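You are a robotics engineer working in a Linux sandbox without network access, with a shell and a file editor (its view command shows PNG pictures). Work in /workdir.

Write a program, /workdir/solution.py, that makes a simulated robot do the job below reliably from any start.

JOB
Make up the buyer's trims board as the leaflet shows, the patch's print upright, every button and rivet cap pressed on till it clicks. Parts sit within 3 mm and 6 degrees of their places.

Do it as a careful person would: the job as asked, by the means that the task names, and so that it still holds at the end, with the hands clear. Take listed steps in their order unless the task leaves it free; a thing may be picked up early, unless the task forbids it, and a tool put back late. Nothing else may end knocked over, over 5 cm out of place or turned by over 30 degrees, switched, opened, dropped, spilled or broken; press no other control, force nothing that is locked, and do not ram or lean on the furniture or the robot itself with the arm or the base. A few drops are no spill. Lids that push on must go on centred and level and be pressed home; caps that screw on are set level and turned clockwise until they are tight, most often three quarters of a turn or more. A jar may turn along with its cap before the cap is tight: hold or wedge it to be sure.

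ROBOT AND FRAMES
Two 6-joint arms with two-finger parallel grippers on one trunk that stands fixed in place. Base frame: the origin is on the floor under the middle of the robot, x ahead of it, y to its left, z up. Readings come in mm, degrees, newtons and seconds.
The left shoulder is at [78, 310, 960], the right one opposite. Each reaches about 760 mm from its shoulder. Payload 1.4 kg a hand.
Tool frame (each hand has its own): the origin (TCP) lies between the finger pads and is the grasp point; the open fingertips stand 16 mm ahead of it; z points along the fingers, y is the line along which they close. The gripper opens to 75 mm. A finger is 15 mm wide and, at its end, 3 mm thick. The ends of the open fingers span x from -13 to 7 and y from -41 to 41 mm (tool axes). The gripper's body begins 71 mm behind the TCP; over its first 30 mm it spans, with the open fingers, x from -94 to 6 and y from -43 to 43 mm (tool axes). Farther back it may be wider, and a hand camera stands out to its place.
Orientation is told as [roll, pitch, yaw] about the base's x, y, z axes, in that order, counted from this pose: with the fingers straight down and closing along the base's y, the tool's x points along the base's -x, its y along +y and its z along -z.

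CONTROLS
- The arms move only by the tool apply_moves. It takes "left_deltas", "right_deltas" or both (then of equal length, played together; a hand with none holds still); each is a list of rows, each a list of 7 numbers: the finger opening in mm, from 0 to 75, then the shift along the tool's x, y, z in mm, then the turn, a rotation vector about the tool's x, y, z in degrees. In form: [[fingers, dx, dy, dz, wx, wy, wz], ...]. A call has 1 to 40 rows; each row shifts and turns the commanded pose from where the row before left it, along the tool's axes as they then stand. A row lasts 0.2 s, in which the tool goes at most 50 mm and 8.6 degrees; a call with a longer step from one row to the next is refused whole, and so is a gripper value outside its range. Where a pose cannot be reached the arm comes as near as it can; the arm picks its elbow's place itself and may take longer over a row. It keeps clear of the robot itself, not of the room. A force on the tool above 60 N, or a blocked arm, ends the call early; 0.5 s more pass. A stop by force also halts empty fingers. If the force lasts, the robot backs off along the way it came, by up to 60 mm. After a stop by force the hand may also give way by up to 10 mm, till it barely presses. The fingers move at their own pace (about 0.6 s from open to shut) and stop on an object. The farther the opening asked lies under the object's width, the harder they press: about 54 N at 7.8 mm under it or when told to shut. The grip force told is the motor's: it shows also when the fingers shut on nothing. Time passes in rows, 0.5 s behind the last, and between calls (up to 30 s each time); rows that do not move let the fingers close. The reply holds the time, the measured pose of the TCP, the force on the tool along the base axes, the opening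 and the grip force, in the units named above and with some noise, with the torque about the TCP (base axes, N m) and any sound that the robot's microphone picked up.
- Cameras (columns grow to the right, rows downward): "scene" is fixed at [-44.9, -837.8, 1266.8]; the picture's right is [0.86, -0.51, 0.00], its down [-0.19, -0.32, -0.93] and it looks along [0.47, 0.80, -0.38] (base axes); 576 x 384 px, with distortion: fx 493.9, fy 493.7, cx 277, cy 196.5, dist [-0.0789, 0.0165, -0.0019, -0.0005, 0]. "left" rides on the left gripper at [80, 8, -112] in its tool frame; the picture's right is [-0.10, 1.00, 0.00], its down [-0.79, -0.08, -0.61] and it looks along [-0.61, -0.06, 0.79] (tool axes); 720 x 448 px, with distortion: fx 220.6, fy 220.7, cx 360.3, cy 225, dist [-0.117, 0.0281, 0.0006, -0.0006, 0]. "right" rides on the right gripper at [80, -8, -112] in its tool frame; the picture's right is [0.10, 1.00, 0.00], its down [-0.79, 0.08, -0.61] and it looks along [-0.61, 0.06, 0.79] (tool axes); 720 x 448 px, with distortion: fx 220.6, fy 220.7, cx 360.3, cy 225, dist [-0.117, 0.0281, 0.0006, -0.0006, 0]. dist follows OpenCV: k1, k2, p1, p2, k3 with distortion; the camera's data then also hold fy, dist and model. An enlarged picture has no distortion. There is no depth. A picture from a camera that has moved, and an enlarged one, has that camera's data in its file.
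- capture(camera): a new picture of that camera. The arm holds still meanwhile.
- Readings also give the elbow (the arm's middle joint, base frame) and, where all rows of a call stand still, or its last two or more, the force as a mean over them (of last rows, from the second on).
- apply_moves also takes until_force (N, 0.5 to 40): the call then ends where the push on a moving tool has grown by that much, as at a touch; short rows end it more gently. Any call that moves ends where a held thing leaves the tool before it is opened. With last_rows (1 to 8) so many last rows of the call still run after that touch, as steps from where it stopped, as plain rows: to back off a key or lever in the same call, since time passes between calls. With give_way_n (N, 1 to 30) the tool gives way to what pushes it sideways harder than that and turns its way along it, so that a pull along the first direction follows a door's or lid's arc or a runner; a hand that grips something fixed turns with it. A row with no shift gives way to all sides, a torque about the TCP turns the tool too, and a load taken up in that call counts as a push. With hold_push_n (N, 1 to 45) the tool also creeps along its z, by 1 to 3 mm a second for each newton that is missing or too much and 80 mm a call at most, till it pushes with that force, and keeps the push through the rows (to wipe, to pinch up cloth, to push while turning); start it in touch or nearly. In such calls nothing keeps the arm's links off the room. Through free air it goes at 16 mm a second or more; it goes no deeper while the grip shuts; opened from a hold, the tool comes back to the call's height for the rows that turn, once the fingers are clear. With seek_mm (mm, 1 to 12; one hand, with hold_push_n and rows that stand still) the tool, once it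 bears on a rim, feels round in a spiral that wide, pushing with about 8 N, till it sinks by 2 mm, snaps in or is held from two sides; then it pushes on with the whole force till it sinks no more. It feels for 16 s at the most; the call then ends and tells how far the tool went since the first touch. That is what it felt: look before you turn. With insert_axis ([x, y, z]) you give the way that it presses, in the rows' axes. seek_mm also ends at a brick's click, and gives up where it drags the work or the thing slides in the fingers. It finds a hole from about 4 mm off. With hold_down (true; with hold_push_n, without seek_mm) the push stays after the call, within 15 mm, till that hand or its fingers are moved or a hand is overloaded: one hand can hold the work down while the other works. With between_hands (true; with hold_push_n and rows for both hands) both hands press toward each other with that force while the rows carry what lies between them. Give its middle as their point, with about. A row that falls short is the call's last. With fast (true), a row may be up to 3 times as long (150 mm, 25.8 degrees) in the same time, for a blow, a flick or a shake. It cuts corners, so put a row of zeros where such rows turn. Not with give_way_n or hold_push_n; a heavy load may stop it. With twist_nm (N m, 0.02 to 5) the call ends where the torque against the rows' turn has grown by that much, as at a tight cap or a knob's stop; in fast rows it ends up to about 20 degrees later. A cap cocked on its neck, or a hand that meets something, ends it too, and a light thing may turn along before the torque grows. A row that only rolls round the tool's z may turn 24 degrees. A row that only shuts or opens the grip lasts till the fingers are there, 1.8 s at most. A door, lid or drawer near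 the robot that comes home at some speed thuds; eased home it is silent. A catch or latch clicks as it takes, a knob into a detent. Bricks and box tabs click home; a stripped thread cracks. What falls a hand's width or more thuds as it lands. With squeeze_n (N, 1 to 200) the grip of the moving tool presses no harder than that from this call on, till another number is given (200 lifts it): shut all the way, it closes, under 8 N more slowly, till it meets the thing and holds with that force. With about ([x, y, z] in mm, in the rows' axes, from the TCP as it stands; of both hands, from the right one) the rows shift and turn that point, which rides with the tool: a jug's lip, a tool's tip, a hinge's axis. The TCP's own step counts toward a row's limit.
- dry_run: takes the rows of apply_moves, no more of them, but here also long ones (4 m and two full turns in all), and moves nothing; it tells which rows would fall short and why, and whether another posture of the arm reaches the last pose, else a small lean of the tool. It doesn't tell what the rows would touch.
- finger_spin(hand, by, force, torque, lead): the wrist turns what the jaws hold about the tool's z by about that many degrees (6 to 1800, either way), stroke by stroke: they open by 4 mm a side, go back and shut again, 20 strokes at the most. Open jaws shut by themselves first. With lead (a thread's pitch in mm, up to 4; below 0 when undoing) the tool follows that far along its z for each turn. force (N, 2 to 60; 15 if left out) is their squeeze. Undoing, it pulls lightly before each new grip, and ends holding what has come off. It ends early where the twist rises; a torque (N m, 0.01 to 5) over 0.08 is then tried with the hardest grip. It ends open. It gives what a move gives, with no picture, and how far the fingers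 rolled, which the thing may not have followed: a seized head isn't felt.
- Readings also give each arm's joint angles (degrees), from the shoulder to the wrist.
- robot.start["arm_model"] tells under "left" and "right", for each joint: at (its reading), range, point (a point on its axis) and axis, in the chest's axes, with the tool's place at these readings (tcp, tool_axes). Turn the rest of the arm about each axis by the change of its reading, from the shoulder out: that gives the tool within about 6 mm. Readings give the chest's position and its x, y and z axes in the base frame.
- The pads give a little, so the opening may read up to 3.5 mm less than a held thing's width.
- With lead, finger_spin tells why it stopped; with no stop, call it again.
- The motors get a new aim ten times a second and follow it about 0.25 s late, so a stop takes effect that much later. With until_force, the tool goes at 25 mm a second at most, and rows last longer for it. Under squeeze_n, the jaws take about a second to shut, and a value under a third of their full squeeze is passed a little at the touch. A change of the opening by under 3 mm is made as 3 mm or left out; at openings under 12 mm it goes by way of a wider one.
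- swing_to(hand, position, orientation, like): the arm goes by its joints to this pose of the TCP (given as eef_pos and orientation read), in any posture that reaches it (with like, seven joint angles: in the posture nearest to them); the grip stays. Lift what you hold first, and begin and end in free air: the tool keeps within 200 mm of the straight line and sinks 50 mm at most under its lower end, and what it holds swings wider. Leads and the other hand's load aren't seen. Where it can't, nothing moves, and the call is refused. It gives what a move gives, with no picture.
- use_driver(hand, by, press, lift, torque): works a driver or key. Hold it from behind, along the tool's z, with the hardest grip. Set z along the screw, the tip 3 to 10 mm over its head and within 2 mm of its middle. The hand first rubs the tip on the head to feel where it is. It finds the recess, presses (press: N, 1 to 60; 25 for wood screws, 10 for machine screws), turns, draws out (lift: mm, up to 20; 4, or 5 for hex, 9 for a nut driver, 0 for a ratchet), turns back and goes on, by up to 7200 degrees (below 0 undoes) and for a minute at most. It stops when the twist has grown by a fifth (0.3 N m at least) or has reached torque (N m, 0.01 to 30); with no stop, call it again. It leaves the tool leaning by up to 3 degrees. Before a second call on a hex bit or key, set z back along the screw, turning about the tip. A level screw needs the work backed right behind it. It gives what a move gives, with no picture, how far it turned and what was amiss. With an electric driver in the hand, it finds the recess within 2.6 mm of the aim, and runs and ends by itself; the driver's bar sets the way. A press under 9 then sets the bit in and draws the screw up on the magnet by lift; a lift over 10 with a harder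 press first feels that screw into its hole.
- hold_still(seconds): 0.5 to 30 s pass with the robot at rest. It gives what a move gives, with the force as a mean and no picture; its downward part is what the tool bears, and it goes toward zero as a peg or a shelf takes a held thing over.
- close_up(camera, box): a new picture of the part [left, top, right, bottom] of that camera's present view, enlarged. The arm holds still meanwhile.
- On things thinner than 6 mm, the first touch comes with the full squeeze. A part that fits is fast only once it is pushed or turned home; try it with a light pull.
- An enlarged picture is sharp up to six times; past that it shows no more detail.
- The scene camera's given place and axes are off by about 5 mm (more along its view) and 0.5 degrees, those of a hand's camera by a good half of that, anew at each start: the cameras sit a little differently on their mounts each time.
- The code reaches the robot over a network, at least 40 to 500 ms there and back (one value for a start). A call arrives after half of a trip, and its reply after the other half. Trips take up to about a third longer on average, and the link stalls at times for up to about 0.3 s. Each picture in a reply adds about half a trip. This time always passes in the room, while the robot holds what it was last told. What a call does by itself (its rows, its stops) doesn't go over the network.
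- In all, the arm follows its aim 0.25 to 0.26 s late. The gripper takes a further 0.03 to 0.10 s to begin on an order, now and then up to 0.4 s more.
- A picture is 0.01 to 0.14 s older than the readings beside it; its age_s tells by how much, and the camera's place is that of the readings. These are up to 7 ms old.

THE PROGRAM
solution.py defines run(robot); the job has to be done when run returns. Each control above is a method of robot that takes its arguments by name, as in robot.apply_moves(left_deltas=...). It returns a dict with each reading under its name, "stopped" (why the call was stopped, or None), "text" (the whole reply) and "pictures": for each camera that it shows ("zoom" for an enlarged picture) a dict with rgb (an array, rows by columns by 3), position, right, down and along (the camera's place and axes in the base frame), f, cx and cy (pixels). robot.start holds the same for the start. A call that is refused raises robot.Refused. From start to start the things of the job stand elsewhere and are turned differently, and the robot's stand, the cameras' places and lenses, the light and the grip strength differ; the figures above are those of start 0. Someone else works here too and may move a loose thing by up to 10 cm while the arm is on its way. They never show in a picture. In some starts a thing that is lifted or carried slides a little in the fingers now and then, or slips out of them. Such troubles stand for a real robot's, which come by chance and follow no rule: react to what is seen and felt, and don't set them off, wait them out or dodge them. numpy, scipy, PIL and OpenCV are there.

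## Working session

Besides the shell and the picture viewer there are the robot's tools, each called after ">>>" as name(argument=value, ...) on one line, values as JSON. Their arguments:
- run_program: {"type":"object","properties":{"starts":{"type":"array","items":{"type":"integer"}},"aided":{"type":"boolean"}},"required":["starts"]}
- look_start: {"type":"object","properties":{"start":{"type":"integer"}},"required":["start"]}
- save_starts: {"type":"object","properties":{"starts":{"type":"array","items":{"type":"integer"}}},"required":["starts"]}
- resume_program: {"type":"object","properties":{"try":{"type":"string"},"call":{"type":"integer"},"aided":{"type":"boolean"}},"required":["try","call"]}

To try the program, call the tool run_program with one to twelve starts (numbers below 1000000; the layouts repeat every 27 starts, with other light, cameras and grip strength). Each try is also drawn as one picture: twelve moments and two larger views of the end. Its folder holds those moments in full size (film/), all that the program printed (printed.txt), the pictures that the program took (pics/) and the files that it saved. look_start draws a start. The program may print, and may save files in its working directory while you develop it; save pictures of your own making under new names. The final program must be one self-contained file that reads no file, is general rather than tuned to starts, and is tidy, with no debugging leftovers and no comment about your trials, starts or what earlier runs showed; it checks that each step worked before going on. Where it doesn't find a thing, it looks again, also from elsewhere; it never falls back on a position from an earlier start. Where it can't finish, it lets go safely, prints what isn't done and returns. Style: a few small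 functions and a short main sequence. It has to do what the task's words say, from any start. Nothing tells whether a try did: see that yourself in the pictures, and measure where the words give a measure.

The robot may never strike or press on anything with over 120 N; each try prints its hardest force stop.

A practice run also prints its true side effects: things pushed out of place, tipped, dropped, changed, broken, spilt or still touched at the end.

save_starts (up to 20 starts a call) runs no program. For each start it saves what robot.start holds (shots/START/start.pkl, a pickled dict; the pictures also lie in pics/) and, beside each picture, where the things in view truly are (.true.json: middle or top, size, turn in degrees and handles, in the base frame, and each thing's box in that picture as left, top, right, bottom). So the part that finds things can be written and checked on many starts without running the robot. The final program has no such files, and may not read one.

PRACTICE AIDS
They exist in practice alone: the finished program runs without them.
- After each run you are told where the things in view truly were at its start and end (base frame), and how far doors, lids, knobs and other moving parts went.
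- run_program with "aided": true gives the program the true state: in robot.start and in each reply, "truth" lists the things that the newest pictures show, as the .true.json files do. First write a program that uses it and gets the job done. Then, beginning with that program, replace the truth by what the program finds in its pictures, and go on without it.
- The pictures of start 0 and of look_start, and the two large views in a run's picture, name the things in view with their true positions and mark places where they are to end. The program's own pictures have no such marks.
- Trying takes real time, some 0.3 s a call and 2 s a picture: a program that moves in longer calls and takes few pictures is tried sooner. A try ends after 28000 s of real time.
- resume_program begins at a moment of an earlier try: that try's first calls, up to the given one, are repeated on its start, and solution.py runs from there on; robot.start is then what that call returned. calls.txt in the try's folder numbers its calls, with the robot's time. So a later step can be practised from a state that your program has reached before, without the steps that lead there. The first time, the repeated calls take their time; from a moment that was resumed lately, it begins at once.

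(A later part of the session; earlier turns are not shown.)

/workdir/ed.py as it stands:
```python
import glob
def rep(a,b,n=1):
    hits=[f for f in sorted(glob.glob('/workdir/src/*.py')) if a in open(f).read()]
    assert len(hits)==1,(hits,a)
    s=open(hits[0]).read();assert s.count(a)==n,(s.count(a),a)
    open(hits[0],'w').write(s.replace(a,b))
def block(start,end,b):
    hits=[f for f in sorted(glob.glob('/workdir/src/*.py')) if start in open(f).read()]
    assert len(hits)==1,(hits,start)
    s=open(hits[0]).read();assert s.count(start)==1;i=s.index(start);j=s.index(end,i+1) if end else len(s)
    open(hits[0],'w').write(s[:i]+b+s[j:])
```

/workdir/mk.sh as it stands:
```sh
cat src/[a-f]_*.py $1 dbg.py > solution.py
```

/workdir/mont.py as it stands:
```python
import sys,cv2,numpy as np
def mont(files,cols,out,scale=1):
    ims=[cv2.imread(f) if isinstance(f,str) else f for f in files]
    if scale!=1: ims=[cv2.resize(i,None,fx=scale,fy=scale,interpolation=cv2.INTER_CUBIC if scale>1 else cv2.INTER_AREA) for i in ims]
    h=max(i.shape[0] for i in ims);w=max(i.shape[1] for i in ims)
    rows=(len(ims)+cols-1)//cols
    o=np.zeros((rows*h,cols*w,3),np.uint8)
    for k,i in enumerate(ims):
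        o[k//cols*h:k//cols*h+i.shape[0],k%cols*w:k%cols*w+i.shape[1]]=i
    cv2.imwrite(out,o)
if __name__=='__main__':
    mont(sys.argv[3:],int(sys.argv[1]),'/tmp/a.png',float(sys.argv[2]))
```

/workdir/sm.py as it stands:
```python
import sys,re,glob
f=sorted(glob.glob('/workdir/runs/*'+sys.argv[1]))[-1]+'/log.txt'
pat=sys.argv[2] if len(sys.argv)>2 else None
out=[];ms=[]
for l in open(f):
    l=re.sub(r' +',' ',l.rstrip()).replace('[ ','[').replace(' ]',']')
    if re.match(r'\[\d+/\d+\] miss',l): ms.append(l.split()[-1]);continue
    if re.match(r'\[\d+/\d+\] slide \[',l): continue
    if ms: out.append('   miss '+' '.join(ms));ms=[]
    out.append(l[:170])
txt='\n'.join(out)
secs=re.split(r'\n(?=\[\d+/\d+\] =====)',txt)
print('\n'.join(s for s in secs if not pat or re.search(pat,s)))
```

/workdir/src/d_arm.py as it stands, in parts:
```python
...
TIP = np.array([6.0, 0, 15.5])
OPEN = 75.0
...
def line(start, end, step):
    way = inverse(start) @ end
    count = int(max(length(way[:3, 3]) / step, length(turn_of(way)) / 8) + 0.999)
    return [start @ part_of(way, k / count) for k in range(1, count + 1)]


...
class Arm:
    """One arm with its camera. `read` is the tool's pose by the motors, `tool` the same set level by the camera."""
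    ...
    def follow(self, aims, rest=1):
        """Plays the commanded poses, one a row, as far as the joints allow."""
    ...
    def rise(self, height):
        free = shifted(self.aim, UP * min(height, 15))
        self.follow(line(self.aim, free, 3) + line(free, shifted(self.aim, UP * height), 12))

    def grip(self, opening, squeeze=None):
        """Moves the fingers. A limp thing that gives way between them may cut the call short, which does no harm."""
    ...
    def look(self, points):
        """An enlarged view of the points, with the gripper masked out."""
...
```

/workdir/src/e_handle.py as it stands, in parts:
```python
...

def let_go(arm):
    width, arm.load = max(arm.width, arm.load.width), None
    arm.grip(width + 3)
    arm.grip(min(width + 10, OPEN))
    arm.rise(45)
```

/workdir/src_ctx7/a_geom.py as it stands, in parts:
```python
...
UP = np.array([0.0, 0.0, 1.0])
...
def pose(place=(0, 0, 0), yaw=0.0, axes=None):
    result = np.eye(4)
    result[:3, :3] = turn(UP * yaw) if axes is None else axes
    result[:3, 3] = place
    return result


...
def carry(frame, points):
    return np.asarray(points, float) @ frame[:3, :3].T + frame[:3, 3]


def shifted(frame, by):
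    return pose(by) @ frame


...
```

>>> resume_program(try="050_start294", call=293)

```text
start 294: the program ran to its end; ended at 412 s after 2 calls; force stops 0; side effects: trims zip is still touched; picture: runs/051_start294/film.png
truly, at the start (base frame, mm): trims board middle [457.0, 30.0, 752.0], turned 22.0 degrees; button fly sample middle [434.0, 385.0, 752.0], turned -71.0 degrees; zip sample middle [456.0, 324.0, 754.0], turned -71.0 degrees; waistband patch middle [533.0, 262.0, 752.0], turned -71.0 degrees; pocket sample middle [444.0, 231.0, 752.0], turned -71.0 degrees; sample spool middle [588.0, -168.0, 760.0], turned -85.0 degrees; sample spool middle [601.0, -318.0, 760.0], turned -85.0 degrees; fly button middle [487.0, -277.0, 756.0], turned -85.0 degrees; fly button middle [479.0, -178.0, 756.0], turned -85.0 degrees; fly button middle [492.0, -327.0, 756.0], turned -85.0 degrees; fly button middle [483.0, -228.0, 756.0], turned -85.0 degrees; sample rest middle [462.0, 305.0, 742.0], turned -71.0 degrees
truly, at the end (base frame, mm): trims board middle [437.0, -19.0, 752.0], turned 22.0 degrees; button fly sample middle [434.0, 385.0, 752.0], turned -71.0 degrees; zip sample middle [297.0, -125.0, 800.0], turned -157.0 degrees; waistband patch middle [467.0, 53.0, 747.0], turned 22.0 degrees; pocket sample middle [467.0, -37.0, 747.0], turned 22.0 degrees; sample spool middle [588.0, -168.0, 760.0], turned -85.0 degrees; sample spool middle [601.0, -318.0, 760.0], turned -85.0 degrees; fly button middle [487.0, -277.0, 756.0], turned -85.0 degrees; fly button middle [479.0, -178.0, 756.0], turned -85.0 degrees; fly button middle [492.0, -327.0, 756.0], turned -85.0 degrees; fly button middle [483.0, -228.0, 756.0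], turned -85.0 degrees; rivet cap middle [533.0, -173.0, 755.0], turned -85.0 degrees; rivet cap middle [538.0, -223.0, 755.0], turned -85.0 degrees; rivet cap middle [542.0, -273.0, 755.0], turned -85.0 degrees; rivet cap middle [593.0, -218.0, 755.0], turned -85.0 degrees; rivet cap middle [597.0, -268.0, 755.0], turned -85.0 degrees
[ 287.9 -143.1  820.8] [ 0.  -0.7 -1.5] 38.5 0.0
```

```bash
cd /workdir && sh mk.sh && python3 mont.py 2 1 runs/051_start294/hand.png runs/050_start294/film/08_422s.png
```

```text
(no output)
```

View /tmp/a.png

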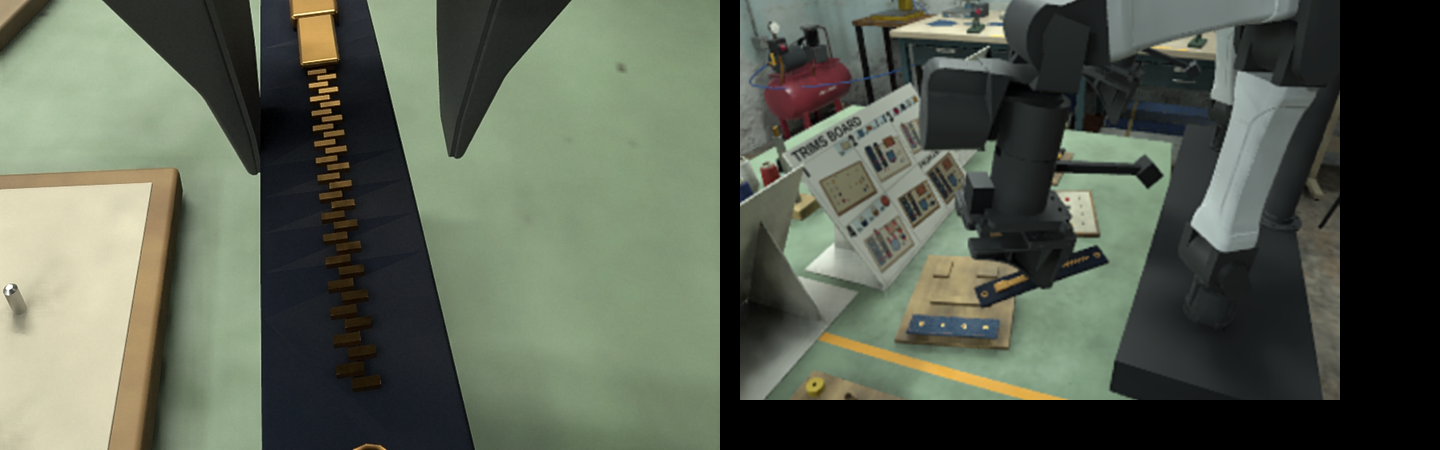

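```bash
cd /workdir && cat > mainP.py <<'E'


def run(robot):
    robot.start['pictures'] = robot.capture(camera='left')['pictures']
    robot.start['stopped'] = None
    arm = Arm(robot, 'left'); arm.opening = 38.5
    ims = []
    def shot():
        v = arm.look(carry(arm.tool, [TIP + (0, 65, 0), TIP - (0, 65, 0), TIP + (60, 0, 0), TIP - (60, 0, 0)]))
        ims.append(cv2.resize(v.raw[::-1, ::-1, ::-1], (360, 225)))
    arm.follow(line(arm.aim, shifted(arm.aim, -UP * 40), 6)); shot()
    arm.grip(OPEN); shot()
    a = arm.aim
    arm.follow([a @ pose(yaw=y) for y in (4, -4, 4, -4, 0)]); shot()
    arm.follow([shifted(a, UP * z) for z in (30, 0, 30, 0)]); shot()
    cv2.imwrite('hand.png', np.hstack(ims))
E
sh mk.sh mainP.py
```

```text
(no output)
```

>>> resume_program(try="050_start294", call=293)

```text
start 294: the program ran to its end; ended at 420 s after 9 calls; force stops 0; side effects: none; picture: runs/052_start294/film.png
truly, at the start (base frame, mm): trims board middle [457.0, 30.0, 752.0], turned 22.0 degrees; button fly sample middle [434.0, 385.0, 752.0], turned -71.0 degrees; zip sample middle [456.0, 324.0, 754.0], turned -71.0 degrees; waistband patch middle [533.0, 262.0, 752.0], turned -71.0 degrees; pocket sample middle [444.0, 231.0, 752.0], turned -71.0 degrees; sample spool middle [588.0, -168.0, 760.0], turned -85.0 degrees; sample spool middle [601.0, -318.0, 760.0], turned -85.0 degrees; fly button middle [487.0, -277.0, 756.0], turned -85.0 degrees; fly button middle [479.0, -178.0, 756.0], turned -85.0 degrees; fly button middle [492.0, -327.0, 756.0], turned -85.0 degrees; fly button middle [483.0, -228.0, 756.0], turned -85.0 degrees; sample rest middle [462.0, 305.0, 742.0], turned -71.0 degrees
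truly, at the end (base frame, mm): trims board middle [437.0, -19.0, 752.0], turned 22.0 degrees; button fly sample middle [434.0, 385.0, 752.0], turned -71.0 degrees; zip sample middle [318.0, -126.0, 737.0], turned -156.0 degrees; waistband patch middle [467.0, 53.0, 747.0], turned 22.0 degrees; pocket sample middle [467.0, -37.0, 747.0], turned 22.0 degrees; sample spool middle [588.0, -168.0, 760.0], turned -85.0 degrees; sample spool middle [601.0, -318.0, 760.0], turned -85.0 degrees; fly button middle [487.0, -277.0, 756.0], turned -85.0 degrees; fly button middle [479.0, -178.0, 756.0], turned -85.0 degrees; fly button middle [492.0, -327.0, 756.0], turned -85.0 degrees; fly button middle [483.0, -228.0, 756.0], turned -85.0 degrees; rivet cap middle [533.0, -173.0, 755.0], turned -85.0 degrees; rivet cap middle [538.0, -223.0, 755.0], turned -85.0 degrees; rivet cap middle [542.0, -273.0, 755.0], turned -85.0 degrees; rivet cap middle [593.0, -218.0, 755.0], turned -85.0 degrees; rivet cap middle [597.0, -268.0, 755.0], turned -85.0 degrees
```

View /workdir/runs/052_start294/hand.png

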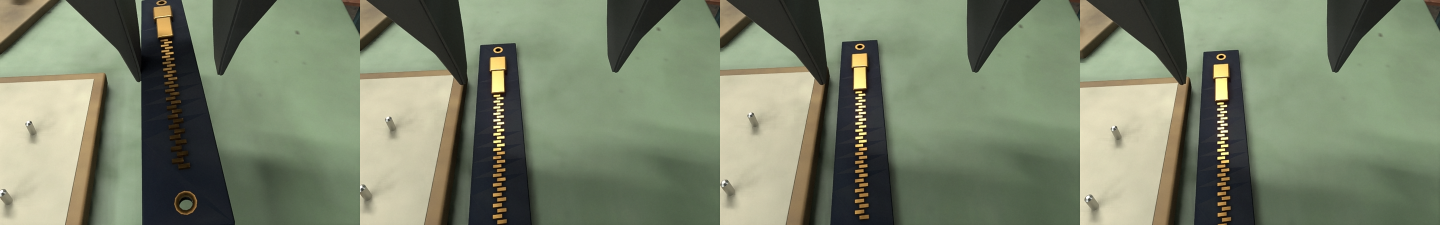

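```bash
cd /workdir && python3 - <<'E'
from ed import *
rep('''def let_go(arm):
    width''','''def let_go(arm):
    """Opens gently, rises, and then opens all the way so that nothing stays hanging in the fingers."""
    width''')
rep('''    arm.grip(min(width + 10, OPEN))
    arm.rise(45)
''','''    arm.grip(min(width + 10, OPEN))
    arm.rise(45)
    arm.grip(OPEN)
''')
E
sh mk.sh; for s in 280 286 287 295 296; do echo "#### $s"; python3 sm.py 050_start$s | grep -v -E "push|\(trouble" | grep -B4 -A1 TROUBLE | cut -c1-130; done; echo "### 294 pocket"; python3 sm.py 050_start294 'pocket|work' | cut -c1-100 | head -40
```

```text
#### 280
   miss 1.8 0.52 1.51 1.88 1.76 1.54
[70/240] gripped [0.08 0.05 -0.19] 49.0
[72/246] held q0.90 [0.41 0.09 0.21] [-0. -0.6 -0.1] 49.0
[72/247] TEXT apply_moves stopped in row 6 (right hand): the held thing left the tool; the commanded pose is now the measured one
[72/247] TROUBLE the right arm stopped in row 6 (right hand): the held thing left the tool; the commanded pose is now the measured
[77/261] hunted [7.3 -2.54 -56.89] -107 15
[77/261] grip right yaw 180 tilt 5 0.7
   miss 2.01 1.11 1.66 1.54 1.18
[88/279] gripped [-1.57 -0.21 0.4] 49.0
[88/280] TEXT apply_moves stopped in row 4 (right hand): the held thing left the tool; the commanded pose is now the measured one
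[88/280] TROUBLE the right arm stopped in row 4 (right hand): the held thing left the tool; the commanded pose is now the measured
[93/294] hunted [-17.92 -12.39 -63.42] -107 16
#### 286
[67/206] grip left yaw 90 tilt 10 0.2
   miss 0.25 0.64
[70/219] gripped [-0.79 0.71 0.18] 27.6
[70/220] TEXT apply_moves stopped in row 9 (left hand): the held thing left the tool; the commanded pose is now the measured one
[70/220] TROUBLE the left arm stopped in row 9 (left hand): the held thing left the tool; the commanded pose is now the measured o
[76/238] hunted [4.04 -6.7 -61.] -96 0
#### 287
[118/367] ===== black button [-94. -12.]
[118/367] grip right yaw 0 tilt 35 23.9
   miss 0.24 0.72
[121/380] gripped [-0.22 -0.44 0.08] 17.5
[126/385] TROUBLE the trims board is not where it was expected
[129/392] held q0.71 [-0. 0.24 0.68] 17.5
--
[217/701] ===== rivet cap [3. -6.]
[217/701] grip right yaw 0 tilt 20 3.2
   miss 1.32 0.34 0.71
[221/716] gripped [-0.54 -0.3 -0.14] 10.6
[226/721] TROUBLE the trims board is not where it was expected
[230/728] held q0.97 [-0.02 -0.03 0.25] 10.6
--
[268/843] lowered [0.04 -0.36 0.34] 0
[270/848] seat [0.15 -0.48 0.42]
[270/849] ===== spool [92. -54.]
[270/849] grip right yaw 0 tilt 25 7.0
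[272/856] TROUBLE the spool is not where it was expected
[285/876] hunted [-47.91 19.66 0.] 0 0
#### 295
[170/515] lowered [2.14 -0.56 2.1] 0.9
   miss 0.53
[173/520] held q0.90 [0.52 -0.09 -0.34] 10.8
[173/520] lowered [2.73 -0.56 1.23] 0.6
[173/520] TROUBLE the rivet cap does not go over its pins
[176/528] held q1.00 [-0.28 0.03 0.2] 10.8
#### 296
[162/511] ===== rivet cap [26.5 55.]
[162/511] grip right yaw 0 tilt 25 7.2
   miss 0.72 0.54
[165/524] gripped [-0. 0.12 0.06] 10.7
[169/529] TROUBLE the trims board is not where it was expected
[173/536] held q0.95 [0.58 -0. 0.01] 10.7
--
[188/577] held q0.74 [-0.3 -0.03 0.12] 10.7
[188/577] lowered [-0.25 0.95 1.02] 0.2
[190/586] seat [-0.12 1.34 0.71]
[190/587] grip left yaw 0 tilt 5 1.2
[194/594] TROUBLE the trims board is not where it was expected
[195/598] grip left yaw 0 tilt 5 1.5
### 294 pocket
[15/54] ===== pocket [22. -24.]
[16/63] spot [277.71 -112.42 738.46] 180 19.10217870606669 164
[16/63] grip left yaw 90 tilt 5 1.5
   miss 2.79 0.3 0.48
[20/78] pinch 54.8 54.8
[20/78] gripped [-0.51 1.26 0.26] 54.8
[20/92] grip right yaw -90 tilt 0 10.4
   miss 1.88 0.54 1.18 1.1
[25/111] pinch 54.8 55.5
[25/111] gripped [-1.06 -0.23 0.03] 55.5
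[25/114] TEXT swing_to stopped (right hand): the held thing left the tool; the commanded pose is now
[25/114] (trouble) the right arm stopped (right hand): the held thing left the
[25/114] TROUBLE the right arm stopped (right hand): the held thing left the tool; the commanded pos
[27/118] no swing
[29/121] held q0.52 [0.79 2.78 6.35] [8.8 -1.1 7.7] 54.8
   miss 2.04
[30/123] (trouble) the right arm cannot reach there
[30/123] TROUBLE the right arm cannot reach there
[32/131] spot [263.32 -149.99 733.28] 20 73.79342368990487 161
[32/132] TEXT swing_to heard: thud
[36/150] hunted [12.78 -11.25 -15.31] 34 1
[36/150] ===== work trims board 191
[37/160] way [-20. -40. 0.]
[37/160] grip right yaw 15 tilt 15 1.2
   miss 1.77 0.62 0.71
[41/174] gripped [-0.7 0.61 -0.02] 3.0
[47/186] slid [-21.02 -49.74 -0.] [-0.65 -0.02 0.02] 22 [3.4 5.9 3.6]
[48/190] grip right yaw 90 tilt 5 3.5
   miss 1.68 0.65 0.99
[52/205] pinch 54.8 55.2
[52/205] gripped [0.5 -0.32 -0.22] 55.2
[54/211] held q0.88 [0.11 -0.15 0.35] [-2.9 0.4 0.4] 55.0
   miss 4.46 2.01 1.19
[59/220] held q0.91 [-0.05 -0.21 0.41] [-0.7 0.7 0.1] 55.0
[59/220] lowered [0.62 0.3 5.65 0.62 0.37 5.21] 5.6
[61/225] seat [-0.75 1.26 -0.48 -0.78 -0.35 -0.39]
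```

```bash
cd /workdir && python3 clean.py && wc -l solution.py
```

```text
once: ['run']
1335 lines; longest 132
1335 solution.py
```

```bash
cd /workdir && sed -n 1,480p solution.py
```

```text
"""Makes up the trims board: samples over the pins, then buttons, spools and rivet caps.

The arms read their poses only roughly, so every fine move is measured in the hand's own
camera: outlines of known shape are fitted to the picture, both of what the hand holds and
of where it is to go. Poses are 4 x 4 matrices; lengths are in mm and angles in degrees.
"""
import contextlib
import copy
import functools
import itertools

import cv2
import numpy as np
from scipy.ndimage import median_filter
from scipy.spatial.transform import Rotation

UP = np.array([0.0, 0.0, 1.0])


class Trouble(Exception):
    """A step did not work."""


class Lost(Exception):
    """The job cannot go on."""


# ---------------------------------------------------------------- geometry

def turn(vector):
    return Rotation.from_rotvec(np.radians(vector)).as_matrix()


def turn_of(matrix):
    return np.degrees(Rotation.from_matrix(matrix[:3, :3]).as_rotvec())


def pose(place=(0, 0, 0), yaw=0.0, axes=None):
    result = np.eye(4)
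    result[:3, :3] = turn(UP * yaw) if axes is None else axes
    result[:3, 3] = place
    return result


def inverse(frame):
    return np.linalg.inv(frame)


def carry(frame, points):
    return np.asarray(points, float) @ frame[:3, :3].T + frame[:3, 3]


def shifted(frame, by):
    return pose(by) @ frame


def part_of(step, share):
    return pose(step[:3, 3] * share, axes=turn(turn_of(step) * share))


def yaw_of(frame):
    return np.degrees(np.arctan2(-frame[0, 1], frame[1, 1]))


def slope_of(frame):
    return np.degrees(np.arccos(np.clip(frame[2, 2], -1, 1)))


def levelled(frame):
    return pose(frame[:3, 3], yaw_of(frame))


def length(vector):
    return np.linalg.norm(vector, axis=-1)


def unit(vector):
    return vector / np.maximum(length(vector), 1e-9)[..., None]


def rectangle(width, height, x=0.0, y=0.0):
    return np.array([(-1, -1), (1, -1), (1, 1), (-1, 1)]) * (width / 2, height / 2) + (x, y)


def circle(radius, count, x=0.0, y=0.0):
    angles = np.linspace(0, 2 * np.pi, count, endpoint=False)
    return np.c_[np.cos(angles), np.sin(angles)] * radius + (x, y)


def at_height(points, z):
    points = np.asarray(points, float)
    return np.concatenate([points, np.full(points.shape[:-1] + (1,), float(z))], -1)


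# ---------------------------------------------------------------- what the things look like

def tone(rgb):
    """Brightness and two hue coordinates, which shade and shadow change little."""
    rgb = np.asarray(rgb, np.float32) + 10
    total = rgb.sum(-1)
    red, green, blue = np.moveaxis(rgb, -1, 0)
    return np.stack([np.log(total), (red - green) / total, (green - blue) / total], -1)


def likeness(tones, reference, spread):
    return 1 / (1 + (((tones - reference) / spread) ** 2).sum(-1) ** 2)


class Shape:
    """An outline of one main colour; the origin lies in its bottom face."""

    def __init__(self, name, outline, height, colour, spread):
        self.name, self.outline, self.height = name, np.asarray(outline, float), height
        self.tone, self.spread = tone(colour), np.array(spread, np.float32)
        self.radius = length(self.outline).max()
        self.width = np.ptp(self.outline, axis=0).min()
        self.limp, self.tilt_slack, self.firm_part = False, 5.0, self


class Slab(Shape):
    """A flat thing. Insets are outlines of other colours on its top; marks tell its ends apart."""
    round, stitched, least_match, squeeze, grip_point = False, False, 0.0, 25, UP * 2

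    def __init__(self, name, outline, height, colour, spread, insets=(), marks=()):
        super().__init__(name, outline, height, colour, spread)
        self.marks, self.level = np.array(marks, float), height
        self.cloud = np.vstack([at_height(outline, 0), at_height(outline, height)])
        edges = []
        for polygon in [self.outline] + [inset[::-1] for inset in insets]:
            outer = polygon is self.outline
            for a, b in zip(polygon, np.roll(polygon, -1, 0)):
                count = max(1, int(length(b - a) / (2.5 if outer else 1.5)))
                edges += [(*(a + (b - a) * k / (count + 1)), *unit(b - a), outer) for k in range(1, count + 1)]
        edges = np.array(edges)
        self.points = at_height(edges[:, :2], height)
        self.tangents = at_height(edges[:, 2:4], 0)
        self.outer = edges[:, 4] > 0

    def contour(self, eye):
        """The edges seen from eye: points, the feet of side faces under them, and tangents."""
        side_seen = ((eye - self.points) * np.cross(self.tangents, UP)).sum(1) > 0
        return self.points, self.points - np.outer(side_seen & self.outer, UP * self.height), self.tangents


class Turned(Shape):
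    """A round thing, given from the top down by convex profiles of (radius, height) pairs."""
    round, least_match, squeeze, holes, grip_yaws = True, 0.12, 45, np.zeros((1, 3)), (0, 50, -50)

    def __init__(self, name, profiles, grip_height, colour, spread):
        radius, height = np.vstack(profiles).max(0)
        super().__init__(name, circle(radius, 24), height, colour, spread)
        self.bodies = [np.vstack([at_height(circle(r, 90), z) for r, z in profile]) for profile in profiles]
        tall = height > 2 * radius
        self.cloud, self.level = np.vstack(self.bodies[:1] if tall else self.bodies), height - 1
        self.grip_point, self.tilt_slack = UP * grip_height, 5.0 if tall else 0.01

    def contour(self, eye):
        def flattened(points):
            return np.float32((points - eye) @ np.c_[across, np.cross(across, sight)] / ((points - eye) @ sight)[:, None])

        sight = unit(UP * self.level - eye)
        across = unit(np.cross(sight, [0.01, 0.02, 1]))
        nearer, edges = [], []
        for body in self.bodies:
            hull = body[cv2.convexHull(flattened(body), returnPoints=False).ravel()]
            hull = np.vstack([hull, hull[:1]])
            way = np.r_[0, np.cumsum(length(np.diff(flattened(hull), axis=0)))]
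            stops = np.linspace(0, way[-1], 72, endpoint=False)
            rim = np.stack([np.interp(stops, way, column) for column in hull.T], 1)
            seen = [all(cv2.pointPolygonTest(other, point.tolist(), False) < 0 for other in nearer) for point in flattened(rim)]
            edges.append(np.c_[rim, unit(np.roll(rim, -1, 0) - np.roll(rim, 1, 0))][seen])
            nearer.append(flattened(hull))
        edges = np.vstack(edges)
        return edges[:, :3], edges[:, :3], edges[:, 3:]


class Handle:
    """Something firm on a stand, by which the fingers can slide it."""
    round, limp, squeeze = False, False, 18

    def __init__(self, grip_point, width, grip_yaws):
        self.grip_point, self.width, self.grip_yaws = np.array(grip_point, float), width, grip_yaws
        self.height = grip_point[2] + 4


def sample(name, outline, colour, spread, holes, marks=()):
    shape = Slab(name, outline, 4, colour, spread, [circle(3.72, 12, x, y) for x, y in holes], marks)
    shape.holes, shape.stitched, shape.least_match = at_height(holes, 0), True, 0.33
    shape.grip_yaws = (90, -90) if np.ptp(shape.outline[:, 0]) == shape.width else (0, 180)
    return shape


def hem_of(shape, start):
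    """The end of a limp sample that stays flat while the fingers arch its middle."""
    hem, keep = copy.copy(shape), shape.points[:, 1] > start
    hem.points, hem.tangents, hem.outer = shape.points[keep], shape.tangents[keep], shape.outer[keep]
    return hem


SWATCHES = [(-64, 60), (-64, 24), (-64, -12), (-64, -48), (70, -6), (70, -54)]
BOARD = Slab("trims board", rectangle(242, 176), 0, (175, 167, 142), (0.45, 0.035, 0.05),
             [rectangle(11.23, 17.23, x, y) for x, y in SWATCHES], SWATCHES)
REST = Slab("sample rest", rectangle(225, 190), 9, (130, 105, 75), (1.0, 0.045, 0.07))
TRAY = Slab("rivet board", rectangle(200, 180), 9, (130, 105, 75), (1.0, 0.045, 0.07))
TABLE, STANDS = "table", (BOARD, REST, TRAY)
FLY = sample("fly", rectangle(40, 150), (60, 76, 104), (0.8, 0.06, 0.08), [(0, 54), (0, 18), (0, -18), (0, -54)])
ZIP = sample("zip", rectangle(28, 150), (28, 30, 42), (0.6, 0.06, 0.09), [(0, 67), (0, -67)],
             [(x, y) for x in (-4.5, 4.5) for y in (46, 50, 54)])
PATCH = sample("patch", rectangle(75, 50), (145, 98, 58), (0.9, 0.05, 0.06), [(-28.5, 0), (28.5, 0)],
               [(side * x, y) for side in (-1, 1) for x in range(11, 18) for y in (2.5, 3.5, 4.5)])
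POCKET = sample("pocket", [(0, -42), (28, -27), (28, 27), (-28, 27), (-28, -27)], (98, 120, 150),
                (0.7, 0.05, 0.07), [(-19, 18), (19, 18)])
POCKET.limp, POCKET.grip_point, POCKET.firm_part = True, np.array([0, -10.5, 2]), hem_of(POCKET, 10)
PIN, CAPPED_PIN = (Handle((3, -6, height), 12, range(0, 360, 15)) for height in (5.5, 9.3))
BLOCK = Handle((62.5, -39, 15), 37, (0, 90, 180, 270))
BUTTON_PROFILE = [[(8.7, 10.9)], [(8.65, 10.85), (9.5, 10.1)], [(9.45, 10), (9.5, 6.6), (5, 0)]]
GOLD = Turned("gold button", BUTTON_PROFILE, 8.3, (170, 140, 35), (0.9, 0.08, 0.12))
SILVER = Turned("silver button", BUTTON_PROFILE, 8.3, (155, 160, 160), (0.9, 0.04, 0.05))
BLACK = Turned("black button", BUTTON_PROFILE, 8.3, (45, 47, 50), (0.9, 0.05, 0.06))
RED = Turned("red button", BUTTON_PROFILE, 8.3, (165, 45, 40), (0.9, 0.2, 0.08))
CAP = Turned("rivet cap", [[(6, 0), (6, 5.7), (5.3, 6.5), (4, 7), (2.4, 8.2)]], 5.3, (165, 90, 45), (1.1, 0.12, 0.08))
SPOOL = Turned("spool", [[(13.5, 32.9), (13.5, 36)], [(12.5, 3), (12.5, 33)], [(13.5, 0), (13.5, 3)]], 28,
               (215, 220, 215), (0.6, 0.035, 0.04))


# ---------------------------------------------------------------- seeing

class View:
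    """An enlarged picture and the pose of the camera that took it."""

    def __init__(self, picture, camera):
        self.rgb = cv2.GaussianBlur(np.float32(picture["rgb"]), (0, 0), 0.7)
        self.focal, self.middle = picture["f"], np.array([picture["cx"], picture["cy"]])
        self.camera = camera
        self.free = np.ones(self.rgb.shape[:2], np.float32)

    def project(self, points):
        local = carry(inverse(self.camera), points)
        return self.focal * local[..., :2] / np.maximum(local[..., 2:], 1) + self.middle

    def colours(self, pixels):
        return cv2.remap(self.rgb, np.float32(pixels), None, cv2.INTER_LINEAR, borderMode=cv2.BORDER_REPLICATE)

    def shows(self, pixels):
        return cv2.remap(self.free, np.float32(pixels), None, cv2.INTER_NEAREST) > 0

    def without(self, hulls):
        """The same view, leaving out what lies behind the hull of each set of points."""
        result = copy.copy(self)
        result.free = self.free.copy()
        for points in hulls:
            cv2.fillConvexPoly(result.free, cv2.convexHull(np.int32(self.project(points).clip(-9000, 9000))), 0)
        return result


def edge_field(tones, shown, blur):
    """Strength and direction of the edges in a top view, as two channels of doubled angle."""
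    scaled = cv2.GaussianBlur(tones / np.float32([0.25, 0.04, 0.05]), (0, 0), 0.6)
    dy, dx = np.gradient(scaled, axis=(0, 1))
    xx, yy, xy = (dx * dx).sum(-1), (dy * dy).sum(-1), (dx * dy).sum(-1)
    weight = cv2.erode(np.float32(shown), np.ones((3, 3))) / (xx + yy + 0.12)
    return [cv2.GaussianBlur(part * weight, (0, 0), blur) * blur for part in (xx - yy, 2 * xy)]


def search(view, shape, guess, reach, twist, count=1):
    """Level poses near the guess where edges and colour suit the shape, the best first."""
    cell = np.clip(shape.width / 16, 0.8, 4)
    band = min(shape.width / 4, 14) / cell
    eye = view.camera[:3, 3] - guess[:3, 3]
    slant = np.outer(shape.level - shape.cloud[:, 2], eye[:2] / max(eye[2] - shape.level, 40))
    half = int((shape.radius + length(slant).max()) / cell + band + 2)
    steps = np.arange(-int(reach / cell) - half, int(reach / cell) + half + 1) * cell
    grid = np.stack(np.meshgrid(steps, steps), -1)
    pixels = view.project(at_height(grid, shape.level) + guess[:3, 3])
    tones, shown = tone(view.colours(pixels)), view.shows(pixels)
    like = np.float32(np.where(shown, likeness(tones, shape.tone, shape.spread * 1.6), 0.5))
    field = edge_field(tones, shown, band / 3)
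    stride = np.degrees(band * cell / shape.radius) * 0.7
    turns = 0 if shape.round else int(twist / stride)
    best, best_yaw = np.zeros(like.shape), np.zeros(like.shape)
    for yaw in yaw_of(guess) + np.arange(-turns, turns + 1) * stride:
        inside = np.zeros((2 * half + 1,) * 2, np.uint8)
        corners = ((shape.cloud @ turn(UP * yaw).T)[:, :2] + slant) / cell + half
        cv2.fillConvexPoly(inside, cv2.convexHull(np.int32(corners * 16)), 1, shift=4)
        inner, outer = ((side > 0) & (cv2.distanceTransform(side, cv2.DIST_L2, 3) <= band)
                        for side in (inside, 1 - inside))
        within, around = (cv2.filter2D(like, -1, np.float32(side / side.sum())) for side in (inner, outer))
        dy, dx = np.gradient(cv2.GaussianBlur(np.float32(inside), (0, 0), 0.8))
        edges = sum(cv2.filter2D(part, -1, kernel / (dx * dx + dy * dy).sum())
                    for part, kernel in zip(field, (dx * dx - dy * dy, 2 * dx * dy)))
        score = within * (edges + within - around)
        best_yaw[score > best] = yaw
        best = np.maximum(best, score)
    best[length(grid) > reach] = 0
    found = []
    while len(found) < count and best.max() > 0.1:
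        peak = np.unravel_index(best.argmax(), best.shape)
        found.append(pose(guess[:3, 3] + at_height(grid[peak], 0), best_yaw[peak]))
        best[length(grid - grid[peak]) < shape.width * 0.8] = 0
    return found


def steepness(lines, step):
    return length(np.gradient(lines, axis=1)) / min(step, 1.5)


def slab_edges(shape, upper, lower, seen, step, band):
    """Scores the places along the lines where the slab's own colour ends, and their sharpness."""
    own = np.median(tone(upper[seen, :band]), axis=(0, 1)) if seen.any() else shape.tone
    before = np.float32([[1] * band + [0] * (band + 1)]) / band
    within = cv2.filter2D(likeness(tone(upper), own, shape.spread), -1, before)
    beyond = cv2.filter2D(likeness(tone(lower), own, shape.spread), -1, before[:, ::-1])
    sharp = sum(np.log1p((steepness(lines, step) / (2 + 0.04 * lines.mean(-1))) ** 2) for lines in (upper, lower))
    return (within - beyond) / 2 + np.tanh(sharp / 4) * (within - beyond / 2), sharp


def glossy_edges(lines, step):
    """Scores crisp steps whatever their colours, and passes over the soft rims of highlights."""
    sharp = steepness(lines, step)
    crisp = sharp / (0.7 + cv2.GaussianBlur(sharp, (0, 1), 5 / step))
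    return np.tanh((crisp - 0.8).clip(0)), sharp


def common_shift(score, normals, offsets, span):
    """The one shift of the whole contour that scores best, as its part along each normal."""
    steps = offsets[abs(offsets) <= span]
    shifts = np.stack(np.meshgrid(steps, steps), -1).reshape(-1, 2)
    parts = shifts[length(shifts) <= span] @ normals.T
    columns = np.int32((parts - offsets[0]) / (offsets[1] - offsets[0]) + 0.5)
    return parts[score[np.arange(len(score)), columns].sum(1).argmax()]


def find_edges(view, shape, frame, reach):
    """For each contour point in sight: the point, the edge nearest to it, its normal, and if one is there."""
    points, feet, tangents = shape.contour(carry(inverse(frame), view.camera[:3, 3]))
    pixels = view.project(carry(frame, points))
    along = unit(view.project(carry(frame, points + 0.1 * tangents)) - pixels)
    normals = np.c_[-along[:, 1], along[:, 0]]
    side = ((view.project(carry(frame, feet)) - pixels) * normals).sum(1)
    scale = view.focal / length(frame[:3, 3] - view.camera[:3, 3])
    span = max(reach * scale, 2.0)
    step = max(0.5, span / (40 if shape.round else 16))
    band = int(max(0.6 * span, 1.1 * scale, 2.0) / step)
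    half = int(span / step) + band
    offsets = np.arange(-half, half + 1) * step
    upper = pixels[:, None] + offsets[:, None] * normals[:, None]
    lower = upper + (side[:, None] * normals)[:, None]
    shown = view.shows(upper) & view.shows(lower)
    seen = shown[:, abs(offsets) <= max(2.0, step)].all(1)
    if shape.round:
        score, sharp = glossy_edges(view.colours(lower), step)
        remoteness = (offsets - common_shift(score * shown, normals, offsets, span)[:, None]) / 2.5
    else:
        lines = np.array([view.colours(upper), view.colours(lower)])
        if shape.stitched:
            lines[:, shape.outer] = median_filter(lines[:, shape.outer], (1, 1, int(1.2 * scale / step) * 2 + 1, 1), mode="nearest")
        score, sharp = slab_edges(shape, *lines, seen, step, band)
        remoteness = offsets / span
    rows = np.arange(len(points))
    rough = ((score + 0.02) * np.exp(-0.5 * remoteness ** 2) * (abs(offsets) <= span)).argmax(1)
    peak = (sharp * (abs(offsets - offsets[rough, None]) <= 1.5)).argmax(1).clip(2, len(offsets) - 3)
    around = peak[:, None] + np.arange(-2, 3)
    weights = sharp[rows[:, None], around]
    weights = weights - 0.9 * weights.min(1, keepdims=True) + 1e-6
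    offset = (offsets[around] * weights).sum(1) / weights.sum(1)
    there = (score[rows, rough] > 0.2) & shown[rows, peak]
    return points[seen], (pixels + offset[:, None] * normals)[seen], normals[seen], there[seen]


def fit(view, shape, guess, frame, reach, slack):
    """Fits the contour to the view, starting at frame. Slack tells how far, in mm and degrees, the guess may be off.

    Returns the pose and the share of the contour in sight that lies on an edge.
    """
    count, firmness = 30, 1 / np.r_[slack[:3], np.radians(slack[3:])] ** 2
    for span in np.geomspace(reach, 0.7, 3 + int(2 * np.log2(reach))):
        contour, pixels, normals, there = find_edges(view, shape, frame, span)
        count = max(count, 0.7 * len(contour))
        for tolerance in span * np.array([1, 0.6, 0.35, 0.25]):
            points = carry(frame, contour)
            expected = view.project(points)
            slope = np.stack([((view.project(points + 0.01 * axis) - expected) * normals).sum(1) * 100
                              for axis in np.eye(3)], 1)
            miss = ((pixels - expected) * normals).sum(1)
            weight = there / (1 + (miss / np.maximum(tolerance * length(slope), 0.7)) ** 2) ** 2
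            slope = np.c_[slope, np.cross(points - frame[:3, 3], slope)]
            moved = np.r_[frame[:3, 3] - guess[:3, 3], np.radians(turn_of(frame @ inverse(guess)))]
            pull = firmness * max(len(weight) / 30, 1)
            change = np.linalg.solve(slope.T @ (slope * weight[:, None]) + np.diag(pull), slope.T @ (weight * miss) - pull * moved)
            frame = pose(frame[:3, 3] + change[:3], axes=turn(np.degrees(change[3:])) @ frame[:3, :3])
    return frame, (weight > 0.15).sum() / max(len(weight), count)


def best_fit(view, shape, guess, reach, slack, covers=()):
    """Fits again from elsewhere and more widely till nearly all of the contour lies on edges. Covers ride on the shape."""
    best = guess, -1
    for widening, rise in ((1, 0), (1.7, None), (0.4, 0), (1, 3), (1, -3), (3, 0), (1, None)):
        start = best[0] if rise is None else shifted(guess, UP * rise)
        trial = fit(view.without(carry(start, points) for points in covers), shape, guess, start, min(reach * widening, 14), slack)
        plausible = abs(trial[0] - guess)[2, 3] < 1.5 * slack[2] + 5 and slope_of(inverse(guess) @ trial[0]) < 18
        if plausible and trial[1] > best[1] + 0.02 and colour_match(view, shape, trial[0]) >= shape.least_match:
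            best = trial
        if best[1] > 0.87:
            break
    return best


def mark_contrast(view, shape, frame):
    """How much the marks of the thing at this pose stand out from its plain top, from 0 to 1; middling if hidden."""
    plain = np.median(view.colours(view.project(carry(frame, shape.points * (0.8, 0.8, 1)))[None]), axis=1)
    pixels = view.project(carry(frame, at_height([shape.marks], shape.height)))
    shown = view.shows(pixels)
    if shown.mean() < 0.5:
        return 0.35
    return np.tanh(3 * length(view.colours(pixels) - plain)[shown].mean() / length(plain[0] + 1))


def right_way_round(view, shape, frame):
    """The pose, or the pose turned by half, whichever puts the shape's marks on other colours."""
    if shape.round or not len(shape.marks):
        return frame
    return max(frame, frame @ pose(yaw=180), key=lambda way: mark_contrast(view, shape, way))


def colour_match(view, shape, frame):
    """How much the top of the thing at this pose has its own colour, from 0 to 1."""
    top = np.vstack([at_height(shape.outline * share, shape.height) for share in (0.4, 0.6, 0.8)])
    return likeness(tone(view.colours(view.project(carry(frame, top))[None])), shape.tone, shape.spread * 1.6).mean()


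def fingertip(view, tip):
    """The direction in which the camera sees the end of the finger, the largest dark thing in the view."""
    grey, ahead = view.rgb.max(-1), view.project(tip + (1, 0, 0)) - view.project(tip)
    finger, ground = np.percentile(grey, (3, 15))
    dark = cv2.morphologyEx(np.uint8(grey < 0.6 * finger + 0.4 * ground), cv2.MORPH_OPEN, np.ones((7, 7)))
    labels = cv2.connectedComponents(dark)[1]
    pixels = np.argwhere(labels == np.bincount(labels.ravel(), dark.ravel()).argmax())[:, ::-1]
    reach = pixels @ unit(ahead)
    end = pixels[reach > reach.max() - 8].mean(0)
    return view.camera[:3, :3] @ unit(np.r_[end - view.middle, view.focal])


# ---------------------------------------------------------------- the arms

LINKS = np.array([20, 264, 252.2, 74, 0, 0])
JOINT_AXES = np.eye(3)[[2, 1, 1, 1, 2, 0]]
JOINT_RANGES = np.array([(-145, 145), (-175, 27), (0, 170), (-70, 101), (-85, 85), (-117, 117)]).T
JOINT_STIFFNESS = np.array([80, 80, 80, 10, 10, 10]) * 1000 * np.radians(1) ** 2
FINGERS_DOWN = np.diag([-1.0, 1, -1])
WRIST_TO_TOOL = pose((166.3, 0, -44), axes=turn((0, 90, 0)))
TIP = np.array([6.0, 0, 15.5])
OPEN = 75.0
HAND_CORNERS = np.array([(x, side * y, z, 1) for side in (-1, 1)
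                         for x, y, z in ((97, 25, -95), (97, 25, -129), (7, 50, -71), (-94, 50, -71), (0, 41, 16))]).T
PLATFORM = np.array([[172.0], [452.0], [865.0]])


def line(start, end, step):
    way = inverse(start) @ end
    count = int(max(length(way[:3, 3]) / step, length(turn_of(way)) / 8) + 0.999)
    return [start @ part_of(way, k / count) for k in range(1, count + 1)]


def hand_axes(yaw, tilt):
    """The tool's axes with the fingers leaning forward and closing along a level line."""
    return turn(UP * yaw) @ turn((0, -tilt, 0)) @ FINGERS_DOWN


def camera_pose(picture):
    axes = Rotation.from_matrix(np.transpose([picture[key] for key in ("right", "down", "along")]))
    return pose(picture["position"], axes=axes.as_matrix())


class Arm:
    """One arm with its camera. `read` is the tool's pose by the motors, `tool` the same set level by the camera."""

    def __init__(self, robot, side):
        self.robot, self.side = robot, side
        self.base = np.add(robot.start["chest position"], (60, 300 if side == "left" else -300, 0))
        self.lens = robot.start["pictures"][side]
```

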